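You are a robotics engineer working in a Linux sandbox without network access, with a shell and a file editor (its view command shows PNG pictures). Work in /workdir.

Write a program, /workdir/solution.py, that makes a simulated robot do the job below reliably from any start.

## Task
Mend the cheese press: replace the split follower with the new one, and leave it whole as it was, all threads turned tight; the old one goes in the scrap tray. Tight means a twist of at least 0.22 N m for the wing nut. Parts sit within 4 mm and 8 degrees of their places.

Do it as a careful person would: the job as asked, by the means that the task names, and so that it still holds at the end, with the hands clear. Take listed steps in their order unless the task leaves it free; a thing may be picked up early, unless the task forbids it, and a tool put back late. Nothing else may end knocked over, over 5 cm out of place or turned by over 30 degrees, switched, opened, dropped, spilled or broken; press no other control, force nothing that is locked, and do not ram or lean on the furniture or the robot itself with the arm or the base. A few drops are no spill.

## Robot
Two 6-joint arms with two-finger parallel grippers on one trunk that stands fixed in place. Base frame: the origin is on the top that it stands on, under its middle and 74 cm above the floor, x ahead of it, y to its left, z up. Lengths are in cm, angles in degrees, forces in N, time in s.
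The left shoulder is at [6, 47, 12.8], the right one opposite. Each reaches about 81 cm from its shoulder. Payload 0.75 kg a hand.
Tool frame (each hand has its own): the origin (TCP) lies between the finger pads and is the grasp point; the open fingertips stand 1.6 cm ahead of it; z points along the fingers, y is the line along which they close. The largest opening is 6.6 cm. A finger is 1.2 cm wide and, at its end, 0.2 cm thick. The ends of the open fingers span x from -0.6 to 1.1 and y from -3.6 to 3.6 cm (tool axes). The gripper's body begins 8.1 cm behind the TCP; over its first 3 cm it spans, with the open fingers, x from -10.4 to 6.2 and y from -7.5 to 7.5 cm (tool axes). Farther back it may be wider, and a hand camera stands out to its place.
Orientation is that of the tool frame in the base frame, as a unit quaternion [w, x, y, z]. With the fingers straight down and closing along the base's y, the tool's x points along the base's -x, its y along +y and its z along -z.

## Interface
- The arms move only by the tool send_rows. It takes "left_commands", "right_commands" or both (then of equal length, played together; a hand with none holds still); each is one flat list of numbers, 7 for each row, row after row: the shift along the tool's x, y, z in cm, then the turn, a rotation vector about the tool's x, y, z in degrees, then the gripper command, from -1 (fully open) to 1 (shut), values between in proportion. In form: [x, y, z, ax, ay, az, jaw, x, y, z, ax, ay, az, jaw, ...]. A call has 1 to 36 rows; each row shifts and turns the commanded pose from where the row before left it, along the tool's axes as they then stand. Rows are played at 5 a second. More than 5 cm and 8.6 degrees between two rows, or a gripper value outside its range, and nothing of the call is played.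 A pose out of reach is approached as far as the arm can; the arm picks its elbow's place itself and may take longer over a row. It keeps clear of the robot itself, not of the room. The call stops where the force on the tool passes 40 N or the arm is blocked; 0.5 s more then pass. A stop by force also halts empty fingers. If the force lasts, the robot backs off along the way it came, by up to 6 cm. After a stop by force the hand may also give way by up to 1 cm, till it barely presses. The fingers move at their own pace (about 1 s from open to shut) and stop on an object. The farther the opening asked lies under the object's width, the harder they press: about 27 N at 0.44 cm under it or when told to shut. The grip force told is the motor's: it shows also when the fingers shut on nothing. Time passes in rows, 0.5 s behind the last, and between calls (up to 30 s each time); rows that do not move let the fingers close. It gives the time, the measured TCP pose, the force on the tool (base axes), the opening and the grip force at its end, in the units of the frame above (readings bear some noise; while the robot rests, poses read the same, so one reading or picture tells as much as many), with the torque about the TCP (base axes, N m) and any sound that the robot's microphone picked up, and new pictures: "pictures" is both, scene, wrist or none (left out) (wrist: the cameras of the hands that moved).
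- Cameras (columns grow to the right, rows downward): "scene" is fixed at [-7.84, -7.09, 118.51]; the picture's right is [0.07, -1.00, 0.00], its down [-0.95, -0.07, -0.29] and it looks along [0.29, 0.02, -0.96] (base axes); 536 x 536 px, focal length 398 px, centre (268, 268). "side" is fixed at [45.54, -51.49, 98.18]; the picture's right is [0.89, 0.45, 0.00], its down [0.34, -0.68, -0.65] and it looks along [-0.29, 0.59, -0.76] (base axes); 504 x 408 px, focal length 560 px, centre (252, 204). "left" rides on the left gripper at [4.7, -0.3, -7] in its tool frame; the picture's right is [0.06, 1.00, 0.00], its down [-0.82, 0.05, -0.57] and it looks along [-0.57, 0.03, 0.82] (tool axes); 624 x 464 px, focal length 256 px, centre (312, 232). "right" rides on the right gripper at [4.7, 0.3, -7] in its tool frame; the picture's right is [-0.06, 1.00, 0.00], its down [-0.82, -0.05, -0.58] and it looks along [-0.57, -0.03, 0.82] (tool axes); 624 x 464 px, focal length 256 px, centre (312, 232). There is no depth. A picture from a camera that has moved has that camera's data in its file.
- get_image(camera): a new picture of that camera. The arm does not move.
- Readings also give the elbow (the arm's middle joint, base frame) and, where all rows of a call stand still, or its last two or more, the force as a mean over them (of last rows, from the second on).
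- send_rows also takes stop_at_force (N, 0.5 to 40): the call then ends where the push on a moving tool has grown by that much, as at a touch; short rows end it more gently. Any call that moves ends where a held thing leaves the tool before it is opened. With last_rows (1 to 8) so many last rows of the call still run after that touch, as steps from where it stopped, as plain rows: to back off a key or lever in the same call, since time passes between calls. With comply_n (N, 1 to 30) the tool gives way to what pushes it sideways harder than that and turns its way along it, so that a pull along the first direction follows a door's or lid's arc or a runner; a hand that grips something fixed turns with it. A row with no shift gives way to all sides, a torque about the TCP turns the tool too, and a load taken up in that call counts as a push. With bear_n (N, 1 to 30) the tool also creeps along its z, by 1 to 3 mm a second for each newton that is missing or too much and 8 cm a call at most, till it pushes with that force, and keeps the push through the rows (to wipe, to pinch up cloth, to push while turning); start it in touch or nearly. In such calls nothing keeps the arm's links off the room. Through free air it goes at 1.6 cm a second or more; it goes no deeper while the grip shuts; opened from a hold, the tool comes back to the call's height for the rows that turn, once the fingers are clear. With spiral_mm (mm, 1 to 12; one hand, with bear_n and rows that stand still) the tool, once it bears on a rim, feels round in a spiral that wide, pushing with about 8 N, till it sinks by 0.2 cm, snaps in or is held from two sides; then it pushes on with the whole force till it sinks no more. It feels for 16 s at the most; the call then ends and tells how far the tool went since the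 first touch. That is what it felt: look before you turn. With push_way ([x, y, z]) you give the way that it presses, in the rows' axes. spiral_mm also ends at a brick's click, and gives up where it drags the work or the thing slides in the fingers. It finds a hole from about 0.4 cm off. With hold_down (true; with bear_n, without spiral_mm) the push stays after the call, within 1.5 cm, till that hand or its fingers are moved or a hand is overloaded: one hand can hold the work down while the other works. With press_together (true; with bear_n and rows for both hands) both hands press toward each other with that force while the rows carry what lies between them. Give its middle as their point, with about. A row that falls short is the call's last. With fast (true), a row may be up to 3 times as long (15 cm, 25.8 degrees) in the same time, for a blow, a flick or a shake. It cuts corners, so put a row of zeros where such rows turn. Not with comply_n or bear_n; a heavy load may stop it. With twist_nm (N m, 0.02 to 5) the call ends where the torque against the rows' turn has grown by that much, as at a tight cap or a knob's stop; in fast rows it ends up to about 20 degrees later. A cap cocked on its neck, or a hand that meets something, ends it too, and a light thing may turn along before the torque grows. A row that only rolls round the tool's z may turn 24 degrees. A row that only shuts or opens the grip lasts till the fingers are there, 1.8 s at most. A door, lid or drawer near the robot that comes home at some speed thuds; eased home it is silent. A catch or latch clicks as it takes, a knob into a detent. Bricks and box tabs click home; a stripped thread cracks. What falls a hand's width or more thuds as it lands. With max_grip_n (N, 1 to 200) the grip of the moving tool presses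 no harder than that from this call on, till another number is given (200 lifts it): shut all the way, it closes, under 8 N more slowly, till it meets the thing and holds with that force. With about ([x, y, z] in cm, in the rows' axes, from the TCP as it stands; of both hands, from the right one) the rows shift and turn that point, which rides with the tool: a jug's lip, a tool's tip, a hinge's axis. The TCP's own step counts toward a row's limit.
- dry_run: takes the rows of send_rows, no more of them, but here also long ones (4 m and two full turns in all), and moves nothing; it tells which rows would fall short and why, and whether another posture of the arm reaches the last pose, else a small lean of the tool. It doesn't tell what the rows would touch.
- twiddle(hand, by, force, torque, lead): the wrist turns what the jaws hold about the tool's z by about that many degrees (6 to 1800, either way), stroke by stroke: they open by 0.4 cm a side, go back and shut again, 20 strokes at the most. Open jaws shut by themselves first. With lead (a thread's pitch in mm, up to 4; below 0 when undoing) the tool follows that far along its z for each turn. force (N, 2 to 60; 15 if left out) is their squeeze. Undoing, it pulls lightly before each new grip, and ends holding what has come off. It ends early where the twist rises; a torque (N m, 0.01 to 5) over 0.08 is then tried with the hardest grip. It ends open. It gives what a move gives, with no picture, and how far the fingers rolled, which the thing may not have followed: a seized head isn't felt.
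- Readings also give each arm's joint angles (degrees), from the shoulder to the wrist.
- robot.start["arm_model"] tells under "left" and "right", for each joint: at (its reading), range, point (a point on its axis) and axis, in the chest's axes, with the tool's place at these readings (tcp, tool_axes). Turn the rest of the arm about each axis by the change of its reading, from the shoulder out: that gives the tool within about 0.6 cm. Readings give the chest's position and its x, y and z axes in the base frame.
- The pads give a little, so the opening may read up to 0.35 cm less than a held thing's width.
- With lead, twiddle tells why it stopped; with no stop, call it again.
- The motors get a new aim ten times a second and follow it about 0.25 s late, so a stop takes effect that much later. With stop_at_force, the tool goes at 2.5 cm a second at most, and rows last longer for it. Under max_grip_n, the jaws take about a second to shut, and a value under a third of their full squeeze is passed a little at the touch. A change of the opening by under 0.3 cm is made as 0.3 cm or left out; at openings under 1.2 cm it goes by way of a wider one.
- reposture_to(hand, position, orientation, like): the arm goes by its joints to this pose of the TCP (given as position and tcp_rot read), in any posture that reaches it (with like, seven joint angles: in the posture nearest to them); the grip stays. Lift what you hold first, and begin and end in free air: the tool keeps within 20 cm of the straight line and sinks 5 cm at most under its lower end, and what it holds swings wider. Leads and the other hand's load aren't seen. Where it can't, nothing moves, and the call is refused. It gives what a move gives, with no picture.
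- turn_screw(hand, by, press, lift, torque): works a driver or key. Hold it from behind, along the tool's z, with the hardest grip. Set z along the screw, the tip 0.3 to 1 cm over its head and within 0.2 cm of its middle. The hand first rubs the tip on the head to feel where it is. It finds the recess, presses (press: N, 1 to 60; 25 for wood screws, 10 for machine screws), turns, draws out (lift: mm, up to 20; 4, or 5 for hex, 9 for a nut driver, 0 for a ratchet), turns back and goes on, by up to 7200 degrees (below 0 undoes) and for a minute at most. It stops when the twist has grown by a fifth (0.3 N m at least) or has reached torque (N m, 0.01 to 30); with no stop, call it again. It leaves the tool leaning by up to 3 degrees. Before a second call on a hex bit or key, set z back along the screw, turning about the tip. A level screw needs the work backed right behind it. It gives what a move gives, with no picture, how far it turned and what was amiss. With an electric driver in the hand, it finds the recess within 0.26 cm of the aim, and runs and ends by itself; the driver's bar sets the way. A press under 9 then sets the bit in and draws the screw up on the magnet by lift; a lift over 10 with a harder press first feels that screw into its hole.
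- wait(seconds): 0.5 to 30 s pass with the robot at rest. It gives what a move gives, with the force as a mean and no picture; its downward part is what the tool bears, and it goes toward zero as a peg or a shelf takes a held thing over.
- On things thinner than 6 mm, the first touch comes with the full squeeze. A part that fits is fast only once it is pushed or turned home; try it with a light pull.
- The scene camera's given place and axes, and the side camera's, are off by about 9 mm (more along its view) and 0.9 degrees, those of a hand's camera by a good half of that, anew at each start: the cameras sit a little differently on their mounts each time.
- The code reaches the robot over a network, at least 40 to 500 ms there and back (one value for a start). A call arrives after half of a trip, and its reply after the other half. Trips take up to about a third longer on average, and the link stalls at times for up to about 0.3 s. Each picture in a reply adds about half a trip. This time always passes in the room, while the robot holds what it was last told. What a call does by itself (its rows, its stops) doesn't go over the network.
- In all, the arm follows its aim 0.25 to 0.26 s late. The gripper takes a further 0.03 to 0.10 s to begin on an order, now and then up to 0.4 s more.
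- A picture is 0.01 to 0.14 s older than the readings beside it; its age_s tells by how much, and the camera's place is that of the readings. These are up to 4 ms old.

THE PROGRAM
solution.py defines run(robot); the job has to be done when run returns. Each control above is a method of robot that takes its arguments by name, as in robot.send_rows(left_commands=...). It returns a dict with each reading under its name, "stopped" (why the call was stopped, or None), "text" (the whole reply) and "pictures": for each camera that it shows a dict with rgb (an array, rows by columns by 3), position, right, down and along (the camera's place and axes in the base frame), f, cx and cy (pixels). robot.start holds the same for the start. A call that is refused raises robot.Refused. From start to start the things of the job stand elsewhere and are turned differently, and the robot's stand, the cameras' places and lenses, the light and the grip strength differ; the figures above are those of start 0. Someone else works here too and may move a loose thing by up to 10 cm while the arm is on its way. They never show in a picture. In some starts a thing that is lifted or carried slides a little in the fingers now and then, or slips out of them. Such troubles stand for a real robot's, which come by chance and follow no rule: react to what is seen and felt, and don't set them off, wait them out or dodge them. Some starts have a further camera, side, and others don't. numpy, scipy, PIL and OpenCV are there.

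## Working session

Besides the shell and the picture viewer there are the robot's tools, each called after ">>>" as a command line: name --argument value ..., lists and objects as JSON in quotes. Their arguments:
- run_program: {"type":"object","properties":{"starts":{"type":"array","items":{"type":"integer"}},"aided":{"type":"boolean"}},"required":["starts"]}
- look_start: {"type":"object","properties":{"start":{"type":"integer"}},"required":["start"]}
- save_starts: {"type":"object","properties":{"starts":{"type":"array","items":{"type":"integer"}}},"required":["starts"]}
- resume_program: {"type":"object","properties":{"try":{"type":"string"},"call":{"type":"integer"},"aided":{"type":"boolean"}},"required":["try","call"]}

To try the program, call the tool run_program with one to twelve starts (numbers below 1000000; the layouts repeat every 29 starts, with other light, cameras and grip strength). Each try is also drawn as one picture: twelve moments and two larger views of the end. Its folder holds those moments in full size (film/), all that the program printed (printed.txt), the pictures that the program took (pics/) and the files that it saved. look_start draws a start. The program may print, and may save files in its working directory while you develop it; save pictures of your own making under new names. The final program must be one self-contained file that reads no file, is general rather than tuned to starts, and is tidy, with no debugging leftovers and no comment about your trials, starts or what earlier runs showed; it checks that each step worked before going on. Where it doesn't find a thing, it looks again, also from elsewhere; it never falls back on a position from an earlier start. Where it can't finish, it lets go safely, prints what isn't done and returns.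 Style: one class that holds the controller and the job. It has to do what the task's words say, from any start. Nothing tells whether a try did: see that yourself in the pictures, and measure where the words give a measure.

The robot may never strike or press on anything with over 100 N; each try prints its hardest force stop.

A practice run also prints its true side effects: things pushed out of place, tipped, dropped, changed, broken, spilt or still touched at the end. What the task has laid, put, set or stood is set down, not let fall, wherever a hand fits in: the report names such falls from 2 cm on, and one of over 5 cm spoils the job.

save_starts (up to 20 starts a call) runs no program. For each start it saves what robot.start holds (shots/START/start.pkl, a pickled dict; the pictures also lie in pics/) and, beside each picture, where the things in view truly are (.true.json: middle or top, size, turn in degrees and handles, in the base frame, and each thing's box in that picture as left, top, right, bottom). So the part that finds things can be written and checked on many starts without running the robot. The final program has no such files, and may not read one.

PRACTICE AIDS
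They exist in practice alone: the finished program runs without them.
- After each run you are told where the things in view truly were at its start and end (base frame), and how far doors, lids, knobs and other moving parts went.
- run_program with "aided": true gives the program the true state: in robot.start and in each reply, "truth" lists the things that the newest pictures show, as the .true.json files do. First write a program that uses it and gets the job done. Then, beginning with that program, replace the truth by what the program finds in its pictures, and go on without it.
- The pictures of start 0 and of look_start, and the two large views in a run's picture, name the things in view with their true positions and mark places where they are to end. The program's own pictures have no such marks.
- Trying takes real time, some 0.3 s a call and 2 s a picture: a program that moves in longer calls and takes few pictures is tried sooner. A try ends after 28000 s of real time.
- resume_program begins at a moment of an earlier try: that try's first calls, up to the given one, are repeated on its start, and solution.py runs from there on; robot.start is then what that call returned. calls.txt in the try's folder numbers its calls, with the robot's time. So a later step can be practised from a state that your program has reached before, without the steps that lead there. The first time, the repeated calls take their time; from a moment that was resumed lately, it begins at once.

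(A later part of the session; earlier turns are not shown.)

```bash
cd /workdir; ls; ls dev runs | head -120; wc -l src/*; cat src/a_head.py src/b_model.py
```

```text
dev
pics
runs
shots
solution.py
src
src_bak_012
src_bak_013
src_bak_016
start0
dev:
bm.py
bm2.py
bm3.py
bm4.py
build.sh
carry.py
chg.py
crops.py
dl.sh
dr.py
ds.py
ds2.py
ds3.py
e1.py
e2.py
e3.py
e4.py
ed.py
ev.py
exp_base.py
fd.py
fing0.py
fing1.py
harness.py
inh.py
lv.py
mont.py
mould.py
nutlog.py
ov.py
pl.py
plot.py
q.py
rp.py
show.sh
st.py
sv.py
sv2.py
sv3.py
t0.py
t1.py
t10.py
t11.py
t12.py
t13.py
t14.py
t15.py
t16.py
t17.py
t18.py
t2.py
t20.py
t3.py
t4.py
t5.py
t6.py
t7.py
t8.py
t9.py
tl.py
tq.py
tx.py
v0.py
worst.py
x1.py
x2.py
x3.py
x4.py
x5.py
x6.py
xr.py

runs:
003_start9
004_start9
005_start9
006_start0
006_start10
006_start18
006_start2
006_start21
006_start5
007_start0
007_start10
007_start13
007_start17
007_start19
007_start2
007_start22
007_start23
007_start26
007_start4
007_start5
007_start9
008_start0
008_start10
008_start13
008_start2
008_start22
008_start5
009_start0
009_start13
010_start0
010_start13
010_start2
010_start5
011_start0
011_start13
011_start2
012_start29
012_start31
012_start33
012_start34
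012_start38
012_start39
012_start41
012_start46
012_start47
012_start48
  381 src/a_head.py
  166 src/b_model.py
  213 src/c_see.py
  197 src/d_map.py
  144 src/e_move.py
  356 src/f_job.py
 1457 total
"""Mend the cheese press: swap its split follower for the new one.

The wing nuts, the bar and the pusher block are set down on the table, the
split follower goes into the scrap tray, and the press is built up again round
the new one.

Arms, cameras and parts form one model with a common Kalman filter. Each picture
corrects it: the model's outlines are fitted to the edges seen. That yields the
parts' places, how they sit in the fingers, and the errors of the arms' joints
and the cameras' mounts. Lengths are in cm; poses are 4 x 4 matrices.
"""
import itertools
import operator
from collections import defaultdict, namedtuple
from contextlib import suppress
from functools import lru_cache, partial
from types import SimpleNamespace

import cv2
import numpy as np
from scipy import ndimage
from scipy.spatial import ConvexHull
from scipy.spatial.transform import Rotation

DEG = np.pi / 180
inv = np.linalg.inv
norm = np.linalg.norm
first = operator.itemgetter(0)

# The robot.
HANDS = ("left", "right")
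JOINTS = [0, 1, 3, 4, 5, 6]  # which of the seven readings are real joints
STICTION = np.array([0.15, 0.6, 0.36, 0.14, 0.16, 0.17]) * DEG  # how far each joint trails its aim
JOINT_ERROR = np.array([0.8, 0.6, 0.8, 2.5, 2.5, 2.5]) * DEG
ROLL_LIMIT = 172.0
FULL_OPENING = 6.6
FINGERTIP = np.array([0.42, 0.0, 1.62])  # middle of the fingertips in the tool frame
LINK_LENGTH, LINK_RADIUS = 30.3, 3.0  # upper arm and forearm
HAND_LENGTH = 20.0  # wrist to TCP
WRIST_REACH = 58.6  # shoulder to wrist with the elbow still bent
HAND_OUTLINE = np.array([(x, side * y, z) for side in (1, -1) for x, y, z in (
    (6.2, 1, -7), (3, 4, -6), (3, 7.5, -6), (-3, 7.5, -6), (-3, 4, -6), (-7, 2.2, -8), (-10.6, 2.2, -8))])
FINGER_OUTLINE = np.array([(0.4, side * y, z) for side in (1, -1) for y, z in ((4, 0.4), (6, -3))])
FINGERS_DOWN = np.diag([-1.0, 1.0, -1.0, 1.0])
REST = np.array([24.0, 0.0, 19.0])  # an idle hand's place, from its shoulder
MAST_FOOT, MAST_LEAN, MAST_RADIUS = (0, 0, 8.3), (0, -20 * DEG, 0), 2.2  # the trunk's camera mast
SHOULDER_RADIUS = 10.7  # a hand can't come nearer to the column under a shoulder
CONTACT_FORCE = 14.0  # N; more than the joints' friction feigns

# The way of working.
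ATTEMPTS = 6  # at each step of the job
UNKNOWN_HEIGHT = 27.0  # allowed for whatever else stands on the table
CIRCLE = range(0, 360, 15)  # the headings considered
LEANS = (0, 7, 14, 21, 31, -14, -31)  # of the hand, to reach farther or to keep off something
SWING, BANK = 31, 38  # how far the hand leans to right a toppled block, and the bar
OVERVIEW, CLOSE_UP = 28, 13  # the fingertips' height when looking over the table, and at a part
QUARTERS = [(22, 22), (22, -22), (-12, 22), (-12, -22)]  # of the table, searched one by one

# The press. Its x runs along the bar; a part's origin is the middle of its foot.
NUTS = ("first nut", "second nut")
FOLLOWERS = ("split follower", "new follower")
SEATS = {
    "pan": (0, 0, 3.0), "mould": (0, 0, 3.4), "split follower": (0, 0, 9.0),
    "new follower": (0, 0, 9.0), "block": (0, 0, 10.2), "bar": (0, 0, 15.2),
    "first nut": (10, 0, 17.0), "second nut": (-10, 0, 17.0),
}
TOLERANCE = 0.4  # how far a part may sit from its place
STUD_TOP = 18.5
TRAY_FLOOR = 0.4
THREAD_PITCH, THREAD_TURNS = 0.125, 6.0
TIGHT_TORQUE, JAM_TORQUE = 0.36, 0.9  # N m

# Colours (RGB) in a picture exposed for the table top.
COLOURS = {
    "table": (200, 140, 85), "pale": (285, 240, 170), "wood": (232, 162, 92),
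    "white": (280, 258, 228), "steel": (215, 198, 170), "dark": (100, 80, 60),
    "hole": (95, 62, 38), "brass": (160, 112, 40), "red": (205, 62, 52),
    "black": (38, 34, 30), "grey": (172, 133, 96), "beech": (265, 190, 112),
}
SHADES = np.array([0.0, -0.24, -0.75])  # log brightness of a top, a flank and a bore
CHANNELS = np.array([[0.4, 0.4, 0.4], [4, -4, 0], [0, 3, -3]], np.float32).T  # brightness and two hues
SEEN, FOUND, SURE = 0.3, 0.42, 0.6  # shares of an outline that a picture has to show

# A thing in a picture: the share of its outline that was found, its place, and the whole model for that.
Match = namedtuple("Match", "share point model")
Hold = namedtuple("Hold", "hand heading lean tilts cost")


class Setback(Exception):
    """A step went wrong in a way that another go may put right."""


class Unfinished(Exception):
    """The job can't be completed."""


# --------------------------------------------------------------------- poses

def rigid(shift=(0, 0, 0), turn=(0, 0, 0)):
    pose = np.eye(4)
    pose[:3, :3] = cv2.Rodrigues(np.array(turn, float))[0]
    pose[:3, 3] = shift
    return pose


def upright(point, yaw=0.0):
    return rigid(point, (0, 0, yaw * DEG))


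def tipped(angle, height):
    return rigid((0, 0, height), (angle * DEG, 0, 0))


def carry(pose, points):
    return np.asarray(points, float) @ pose[:3, :3].T + pose[:3, 3]


def unit(vectors):
    return vectors / (norm(vectors, axis=-1, keepdims=True) + 1e-12)


def wrap(angle, period=360.0):
    return (angle + period / 2) % period - period / 2


def bearing(vector):
    return np.arctan2(vector[1], vector[0]) / DEG


def yaw_of(pose):
    return bearing(pose[:2, 0])


def tilt_of(pose):
    return np.arccos(np.clip(pose[2, 2], -1, 1)) / DEG


def turn_of(pose):
    return Rotation.from_matrix(pose[:3, :3]).as_rotvec()


def adjoint(pose):
    """Maps a small shift and turn in the pose's own axes to a twist in the base frame."""
    axes = pose[:3, :3]
    return np.block([[axes, np.cross(pose[:3, 3], axes.T).T], [np.zeros((3, 3)), axes]])


def spread(shift, turn):
    """Standard deviations of a pose, from cm and degrees (one number or three each)."""
    return np.r_[np.broadcast_to(shift, 3), np.broadcast_to(turn, 3) * DEG]


def lattice(*axes):
    return np.stack(np.meshgrid(*axes, indexing="ij"), -1).reshape(-1, len(axes)).astype(float)


def steps(extent, step):
    """Evenly spaced values from -extent to extent."""
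    return np.arange(-int(extent / step), int(extent / step) + 1) * step


def shortfall(value, wanted):
    return np.maximum(wanted - value, 0)


def raised(pose, height):
    return rigid((0, 0, height)) @ pose


def stance(point, heading, lean=0.0, bank=0.0):
    """The tool's pose with the fingertips at a point, its camera looking along `heading`."""
    return upright(point, heading) @ rigid(turn=(bank * DEG, -lean * DEG, 0)) @ FINGERS_DOWN @ rigid(-FINGERTIP)


def to_polar(shoulder, pose):
    """A tool's pose as radius, azimuth, height, roll and two angles of tilt."""
    offset = pose[:2, 3] - shoulder[:2]
    local = inv(upright(pose[:3, 3], bearing(offset))) @ pose @ FINGERS_DOWN
    tilt = unit(np.cross((0, 0, 1), local[:3, 2])) * tilt_of(local)
    return np.r_[norm(offset), bearing(offset), pose[2, 3], yaw_of(rigid(turn=-tilt * DEG) @ local), tilt[:2]]


def from_polar(shoulder, polar):
    radius, azimuth, height, roll, *tilt = polar
    return (upright((*shoulder[:2], 0), azimuth) @ rigid((radius, 0, height), np.r_[tilt, 0] * DEG)
            @ upright((0, 0, 0), roll) @ FINGERS_DOWN)


MAP_CORNER, MAP_SHAPE = np.array([-40, -67, 0]), (105, 135, 50)  # the workspace, in cells of 1 cm
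MAP_POINTS = MAP_CORNER + lattice(range(MAP_SHAPE[0]), range(MAP_SHAPE[1]), [0])


def look_up(chart, points):
    """A flat or solid map's values at these points."""
    cells = np.moveaxis(points - MAP_CORNER, -1, 0)[:chart.ndim]
    return ndimage.map_coordinates(chart, cells, order=1, mode="nearest")


# -------------------------------------------------------------------- solids

def prism(colour, corners, traced=True):
    """A convex solid. Only the outlines of traced solids are sought in pictures."""
    corners = np.array(corners, float)
    planes = np.unique(ConvexHull(corners).equations.round(6), axis=0)
    on = abs(corners @ planes[:, :3].T + planes[:, 3]) < 1e-4
    lines = [(corners[i], corners[j]) for i, j in itertools.combinations(range(len(corners)), 2)
             if (on[i] & on[j]).sum() > 1]
    return SimpleNamespace(colour=colour, traced=traced, planes=planes, lines=lines)


def box(colour, x, y, z, traced=True):
    return prism(colour, lattice(x, y, z), traced)


def drum(colour, radius, z, bore=0.0, at=(0, 0), traced=True):
    """An upright cylinder or tube."""
    return SimpleNamespace(colour=colour, traced=traced, planes=None, radius=radius, bore=bore,
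                           z=np.array(z, float), at=np.array(at, float))


def finger_solids(opening):
    end = [(0.94, 0, 1.62), (-0.1, 0, 1.62), (0.94, 0.05, 1.62), (-0.1, 0.05, 1.62)]
    waist = [(1.48, 0.18, -1), (-0.9, 0.18, -1), (1.48, 1.1, -1), (-0.9, 1.1, -1)]
    root = [(2.6, 0.3, -5), (-2.3, 0.3, -5), (3.1, 4.5, -5), (-2.3, 4.5, -5)]
    return [prism("black", [(x, side * (opening / 2 + y), z) for x, y, z in corners], traced)
            for side in (1, -1) for corners, traced in ((end + waist, True), (waist + root, False))]


WING = [(0.62, 0.5), (0.62, 1.25), (1.5, 2.35), (1.85, 2.5), (2.2, 2.15), (2.1, 1.5), (1.3, 0.65)]
NUT = [drum("brass", 0.9, (0, 1.2), 0.43)] + [
    prism("brass", [(side * x, y, z) for x, z in WING for y in (-0.2, 0.2)]) for side in (1, -1)]
SOLIDS = {
    "mast": [drum("black", MAST_RADIUS, (0, 60), traced=False)],
    "stand": [drum("black", 4.8, (0, 8), traced=False)]
    + [drum("black", radius, (0, height), at=(6, y), traced=False)
       for radius, height in ((10.5, 1), (7.5, 8), (5, 17)) for y in (47, -47)]
    + [box("black", (-14.5, 6), (y - 5.5, y + 5.5), (0, 7), traced=False) for y in (47, -47)],
    "tray": [box("red", (-7.7, 7.7), (-7.7, 7.7), (0, TRAY_FLOOR), traced=False)]
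    + [box("red", *sides, (0, 2.5)) for wall in ((-7.95, -7.7), (7.7, 7.95))
       for sides in itertools.permutations((wall, (-7.4, 7.4)))],
    "base": [box("pale", (-12.5, 12.5), (-8, 8), (0, 2.9))]
    + [drum("hole", 0.35, (3, 3.9), at=at) for at in lattice((-5.07, 5.07), (-5.07, 5.07))]
    + [drum("steel", 0.4, (3, STUD_TOP - 0.08), at=(x, 0)) for x in (-10, 10)],
    "pan": [drum("steel", 6.6, (0, 1.6), 6.2), drum("dark", 6.2, (0, 0.4), traced=False)],
    "mould": [drum("white", 5.6, (0, 8), 5.2), drum("dark", 5.2, (0, 5.5), traced=False),
              drum("pale", 4.9, (0, 5.6), traced=False)],
    "split follower": [drum("grey", 5, (0, 1.2)), drum("grey", 1, (1.2, 3.1), traced=False)],
    "new follower": [drum("pale", 5, (0, 1.2)), drum("pale", 1, (1.2, 3.1), traced=False)],
    "block": [drum("wood", 2.42, (0.15, 4.97)), drum("hole", 1.2, (0.13, 0.16))],
    "bar": [box("beech", (-12.2, 12.2), (-1.59, 1.59), (0, 1.8))]
    + [drum("hole", 0.6, (1.79, 1.81), at=(x, 0)) for x in (-10, 10)],
    "first nut": NUT,
    "second nut": NUT,
}

# How the parts are handled. tips: the fingertips' height over the foot; width: what they grip;
# opening: how wide they come; entry: the height at which the foot enters the press.
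# After a fall, a part may lean across and along its length by its tilts, or lie in a toppled pose.
PARTS = {
    **dict.fromkeys(NUTS, SimpleNamespace(
        length=4.4, breadth=1.8, height=2.5, round=False, tips=0.3, width=1.8, opening=4.4,
        entry=STUD_TOP, tilts=(0.02, 0.02), toppled=[])),
    **dict.fromkeys(FOLLOWERS, SimpleNamespace(
        length=10, breadth=10, height=3.1, round=True, tips=1.6, width=2.0, opening=5.0,
        entry=11.4, tilts=(10, 10), toppled=[])),
    "bar": SimpleNamespace(
        length=24.4, breadth=3.2, height=1.8, round=False, tips=0.35, width=3.2, opening=5.6,
        entry=STUD_TOP, tilts=(0.02, 6), toppled=[tipped(90, 1.6)]),
    "block": SimpleNamespace(
        length=4.8, breadth=4.8, height=5.0, round=True, tips=3.0, width=4.8, opening=FULL_OPENING,
        entry=12.1, tilts=(0.02, 0.02), toppled=[tipped(90, 2.42), tipped(179.5, 5)]),
}
LENGTHS = {"base": 25, "tray": 16, **{name: part.length for name, part in PARTS.items()}}
SYMMETRIES = {"tray": 90, **dict.fromkeys(("base", "bar", *NUTS), 180)}  # the rest are round
TONES = np.log(np.array(list(COLOURS.values())) + 15.0)


def strike(solid, origin, ways, up):
    """Where rays first meet a solid: the distance, and the face as an index into SHADES."""
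    if solid.planes is not None:
        facing = ways @ solid.planes[:, :3].T + 1e-12
        cuts = -(solid.planes[:, :3] @ origin + solid.planes[:, 3]) / facing
        entries = np.where(facing < 0, cuts, -np.inf)
        near, far = entries.max(1), np.where(facing > 0, cuts, np.inf).min(1)
        face = (solid.planes[entries.argmax(1), :3] @ up < 0.6).astype(int)
    else:
        offset = origin[:2] - solid.at
        flat = (ways[:, :2] ** 2).sum(1) + 1e-12
        middle = -ways[:, :2] @ offset / flat
        outer, inner = (np.sqrt(np.maximum(middle ** 2 - (offset @ offset - r * r) / flat, 0))
                        for r in (solid.radius, solid.bore))
        ends = (solid.z[:, None] - origin[2]) / (ways[:, 2] + 1e-12)
        near, far = np.maximum(ends.min(0), middle - outer), np.minimum(ends.max(0), middle + outer)
        in_bore = abs(near - middle) < inner
        face = np.where(in_bore, 2, (near == ends.min(0)) == (abs(up[2]) < 0.6))
        near = np.where(in_bore, middle + inner, near)
    return np.where((near < far) & (near > 0), near, np.inf), face


def outline(solid, eye, spacing):
    """Points and tangents on a solid's edges and flanks, `spacing` radians apart as seen from `eye`."""
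    points, tangents = [], []
    if solid.planes is not None:
        lines = solid.lines
    else:
        lines = []
        offset = eye[:2] - solid.at
        if norm(offset) > solid.radius:
            for side in (1, -1):
                angle = bearing(offset) * DEG + side * np.arccos(solid.radius / norm(offset))
                foot = solid.at + solid.radius * np.array([np.cos(angle), np.sin(angle)])
                lines.append([np.r_[foot, z] for z in solid.z])
        for radius, z in zip((solid.radius, solid.radius, solid.bore), solid.z[[0, 1, 1]]):
            if radius:
                count = np.clip(2 * np.pi * radius / spacing / norm(np.r_[offset, eye[2] - z]), 8, 90)
                angle = np.linspace(0, 2 * np.pi, int(count), endpoint=False)
                cos, sin = np.cos(angle), np.sin(angle)
                points.append(np.c_[solid.at + radius * np.c_[cos, sin], np.full_like(cos, z)])
                tangents.append(np.c_[-sin, cos, np.zeros_like(cos)])
    for a, b in lines:
        count = int(np.clip(norm(unit(b - eye) - unit(a - eye)) / spacing, 1, 40))
        points.append(a + (np.arange(count)[:, None] + 0.5) / count * (b - a))
        tangents.append(np.tile(unit(b - a), (count, 1)))
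    return np.vstack(points), np.vstack(tangents)


# ------------------------------------------------------------------ pictures

def camera_pose(picture):
    axes = np.array([picture["right"], picture["down"], picture["along"]]).T
    return rigid(picture["position"], Rotation.from_matrix(axes).as_rotvec())


def make_view(camera, picture):
    image = cv2.GaussianBlur(np.asarray(picture["rgb"], np.float32), (0, 0), 0.8) + 15
    return SimpleNamespace(eye=camera + " eye", image=image, tones=np.log(image), focal=picture["f"],
                           centre=np.array([picture["cx"], picture["cy"]]) - 0.5,
                           size=np.array(image.shape[1::-1]))


def sample(image, pixels):
    """The image's colours at an (n, m, 2) array of pixels."""
    return cv2.remap(image, pixels.astype(np.float32), None, cv2.INTER_LINEAR,
                     borderMode=cv2.BORDER_REPLICATE)


def inside(view, pixels, margin=4):
    return ((pixels > margin) & (pixels < view.size - 1 - margin)).all(-1)


def subset(edges, keep):
    return SimpleNamespace(**{key: value[keep] for key, value in vars(edges).items()})


def nearest_edges(view, edges, reach):
    """Seeks across each outline point, within its `reach` in pixels, the step in colour that
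    the model expects. Returns the distances in pixels and weights, 0 where there is none."""
    along = steps(reach.max() + 2.5, 0.5)
    line = np.sqrt(sample(view.image, edges.pixel[:, None] + along[:, None] * edges.normal[:, None]))
    change = 2 * (line[:, 4:] - line[:, :-4]) / line.mean(1, keepdims=True)
    rise = np.maximum(*((change * unit(edges.step + side * edges.light)[:, None]).sum(2) for side in (1, -1)))
    along, before, peak, after = along[3:-3], rise[:, :-2], rise[:, 1:-1], rise[:, 2:]
    expected, hue = 0.5 * norm(edges.step, axis=1)[:, None], 0.6 * (edges.step @ CHANNELS[:, 1:])[:, None]
    misfit = norm(2 * np.log(line[:, 6:] / line[:, :-6]) @ CHANNELS[:, 1:] - hue, axis=2)
    found = (peak >= before) & (peak >= after) & (peak > 0.03 + 0.12 * expected) & (abs(along) < reach[:, None])
    doubt = (along / reach[:, None]) ** 2 + (misfit / (0.1 + 0.6 * norm(hue, axis=2))) ** 2
    best = np.arange(len(reach)), (found * np.minimum(peak, 1.5 * expected) * np.exp(-doubt)).argmax(1)
    curve = np.maximum(2 * peak[best] - before[best] - after[best], 1e-6)
    distance = along[best[1]] + 0.25 * (after[best] - before[best]) / curve
    return np.where(found[best], distance, 0), found[best] * np.minimum(peak[best] / 0.3, 1)


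def likeness(view, edges, pixels, gap):
    """How well the picture shows the outline at each of many places (n, points, 2), up to 1."""
    ahead = sample(view.tones, pixels + gap * edges.normal)
    behind = sample(view.tones, pixels - gap * edges.normal)
    seen, expected = (ahead - behind) @ CHANNELS, edges.step @ CHANNELS
    agreement = 2 * (seen * expected).sum(2) / ((seen ** 2).sum(2) + (expected ** 2).sum(1))
    return (np.maximum(agreement, 0) ** 2 * inside(view, pixels)).mean(1)


class PressMender:
    """The controller and the job."""

    def __init__(self, robot):
        self.robot = robot
        start = robot.start
        chest = np.eye(4)
        chest[:3, :3], chest[:3, 3] = np.array(start["chest axes"]).T, start["chest position"]
        self.arms = {hand: self.describe_arm(start["arm_model"][hand], chest) for hand in HANDS}
        names = [hand + tail for hand in HANDS for tail in (" arm", "", " eye")] + ["scene eye", *SOLIDS]
        self.nodes = {name: SimpleNamespace(parent=None, local=np.eye(4), solids=[],
                                            slot=slice(6 * i, 6 * i + 6))
                      for i, name in enumerate(names)}
        self.covariance = 1e-10 * np.eye(6 * len(names))
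        self.table = self.clutter = np.zeros(MAP_SHAPE[:2], bool)
        self.spots = {}  # places on the table kept free for parts
        self.lost = set()  # things that have to be found again
        self.fallen = set()  # parts that fell and haven't been picked up since
        self.hand = HANDS[0]  # the one that moved last
        self.targets = []  # where to put the held part, in the order to be tried
        self.misses = []  # grasps that have failed on the part to be taken
        self.turns = dict.fromkeys(NUTS, 0.0)  # how far each nut is backed off
        self.read(start)
        self.place("stand", None, np.eye(4), spread(0.01, 0.01))
        self.place("mast", "stand", rigid(MAST_FOOT, MAST_LEAN), spread(0.01, 0.01))
        self.place("scene eye", None, camera_pose(start["pictures"]["scene"]), spread((1, 1, 2), 0.8))
        for hand in HANDS:
            mount = inv(self.pose(hand + " arm")) @ camera_pose(start["pictures"][hand])
            self.loosen(hand + " arm", JOINT_ERROR)
            self.place(hand, hand + " arm", np.eye(4), spread(0.08, 0.2))
            self.place(hand + " eye", hand, mount, spread(0.6, 0.35))

    # ------------------------------------------------------------ kinematics

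    @staticmethod
    def describe_arm(model, chest):
        tool = rigid(model["tcp"], Rotation.from_matrix(np.array(model["tool_axes"]).T).as_rotvec())
        points = carry(chest, np.array(model["point"])[JOINTS])
        rest = np.array(model["at"])[JOINTS] * DEG
        return SimpleNamespace(
            points=points, axes=unit(np.array(model["axis"])[JOINTS] @ chest[:3, :3].T), rest=rest,
            tool=chest @ tool, shoulder=points[1], angles=rest, errors=np.zeros(6), lag=np.zeros(6),
            jaw=-1.0, opening=FULL_OPENING, force=np.zeros(3), twist=0.0)

    def forward(self, hand, angles):
        """The tool's pose at these joint angles, and each joint's twist in the base frame."""
        arm = self.arms[hand]
        pose, axes, points = np.eye(4), [], []
        for axis, point, angle in zip(arm.axes, arm.points, angles - arm.rest):
            axes.append(pose[:3, :3] @ axis)
            points.append(carry(pose, point))
            joint = rigid(turn=axis * angle)
            joint[:3, 3] = point - joint[:3, :3] @ point
            pose = pose @ joint
        return pose @ arm.tool, np.c_[np.cross(points, axes), axes].T

    def inverse(self, hand, goal, angles):
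        """The joint angles near `angles` that give the tool this pose."""
        for _ in range(12):
            pose, twists = self.forward(hand, angles)
            gap = inv(pose) @ goal
            change = np.linalg.lstsq(twists, adjoint(pose) @ np.r_[gap[:3, 3], turn_of(gap)], rcond=1e-5)[0]
            angles = angles + np.clip(change, -0.2, 0.2)
            if abs(change).max() < 1e-4:
                break
        return angles

    def read(self, reply):
        for hand, arm in self.arms.items():
            w, x, y, z = reply[hand + "_tcp_rot"]
            pose = rigid(reply[hand + "_position"], Rotation.from_quat([x, y, z, w]).as_rotvec())
            angles = np.array(reply[hand + "_joint angles"])[JOINTS] * DEG
            angles = (angles + self.inverse(hand, pose, angles)) / 2
            # What the joint errors don't explain holds only near the posture where it was seen.
            kept = np.exp(-norm((angles - arm.angles) / np.array([25, 25, 25, 25, 25, 90]) / DEG))
            tool = self.nodes[hand]
            tool.local = rigid(kept * tool.local[:3, 3], kept * turn_of(tool.local))
            self.covariance[tool.slot] *= kept
            self.covariance[:, tool.slot] *= kept
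            self.loosen(hand, np.sqrt(1 - kept ** 2) * spread(0.08, 0.2))
            self.loosen(hand + " arm", np.sqrt(1 - kept ** 2) * JOINT_ERROR / 25)
            arm.lag = arm.lag + arm.angles - angles
            arm.angles, arm.opening = angles, reply[hand + "_gripper_width"]
            arm.force, arm.twist = np.array(reply[hand + "_wrist_force"]), reply[hand + "_ft_torque"][2]
        return reply

    # ------------------------------------------------------------- the model

    def pose(self, name):
        """Where a hand, camera or part truly is, as far as known."""
        if name is None:
            return np.eye(4)
        if name.endswith(" arm"):
            arm = self.arms[name.split()[0]]
            return self.forward(name.split()[0], arm.angles + arm.errors)[0]
        return self.pose(self.nodes[name].parent) @ self.nodes[name].local

    def position(self, name):
        return self.pose(name)[:3, 3]

    def sensitivity(self, name):
        """A node's twist in the base frame for a change in each of the filter's states."""
        if name is None:
            return np.zeros((6, len(self.covariance)))
        node = self.nodes[name]
        twists = self.sensitivity(node.parent)
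        if name.endswith(" arm"):
            arm = self.arms[name.split()[0]]
            twists[:, node.slot] = self.forward(name.split()[0], arm.angles + arm.errors)[1]
        else:
            twists[:, node.slot] = adjoint(self.pose(name))
        return twists

    def family(self, name):
        """A node and all that rides on it."""
        return [name] + [member for child, node in self.nodes.items() if node.parent == name
                         for member in self.family(child)]

    def loosen(self, name, deviations):
        """Adds to a node's uncertainty; for things, along their length, across it and upward."""
        slot, pose = self.nodes[name].slot, self.pose(name) if name in SOLIDS else np.eye(4)
        axes = np.kron(np.eye(2), (upright((0, 0, 0), -yaw_of(pose)) @ pose)[:3, :3])
        self.covariance[slot, slot] += axes.T @ np.diag(deviations ** 2) @ axes

    def place(self, name, parent, local, deviations):
        """Sets a node anew, forgetting what was known of it."""
        node = self.nodes[name]
        node.parent, node.local, node.solids = parent, local, SOLIDS.get(name, [])
        self.covariance[node.slot] = self.covariance[:, node.slot] = 0
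        self.loosen(name, deviations)

    def hand_on(self, name, parent, deviations):
        """Lets a part ride on another parent from where it now is."""
        node, pose = self.nodes[name], self.pose(name)
        change = np.eye(len(self.covariance))
        change[node.slot] = inv(adjoint(pose)) @ (self.sensitivity(name) - self.sensitivity(parent))
        self.covariance = change @ self.covariance @ change.T
        node.parent, node.local = parent, inv(self.pose(parent)) @ pose
        self.loosen(name, deviations)

    def correct(self, change):
        for name, node in self.nodes.items():
            if name.endswith(" arm"):
                arm = self.arms[name.split()[0]]
                arm.errors = arm.errors + change[node.slot]
            else:
                node.local = node.local @ rigid(change[node.slot][:3], change[node.slot][3:])

    def assume(self, name, local, deviations):
        """Tells the filter how a part must sit on its parent, and how strictly in each direction."""
        node = self.nodes[name]
        gap = inv(node.local) @ local
        gain = self.covariance[:, node.slot] @ inv(self.covariance[node.slot, node.slot] + np.diag(deviations ** 2))
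        self.correct(gain @ np.r_[gap[:3, 3], turn_of(gap)])
        self.covariance = self.covariance - gain @ self.covariance[node.slot]

    def snapshot(self):
        return ([vars(item).copy() for item in (*self.nodes.values(), *self.arms.values())],
                self.covariance.copy())

    def restore(self, snapshot):
        for item, fields in zip((*self.nodes.values(), *self.arms.values()), snapshot[0]):
            vars(item).update(fields)
        self.covariance = snapshot[1].copy()
```

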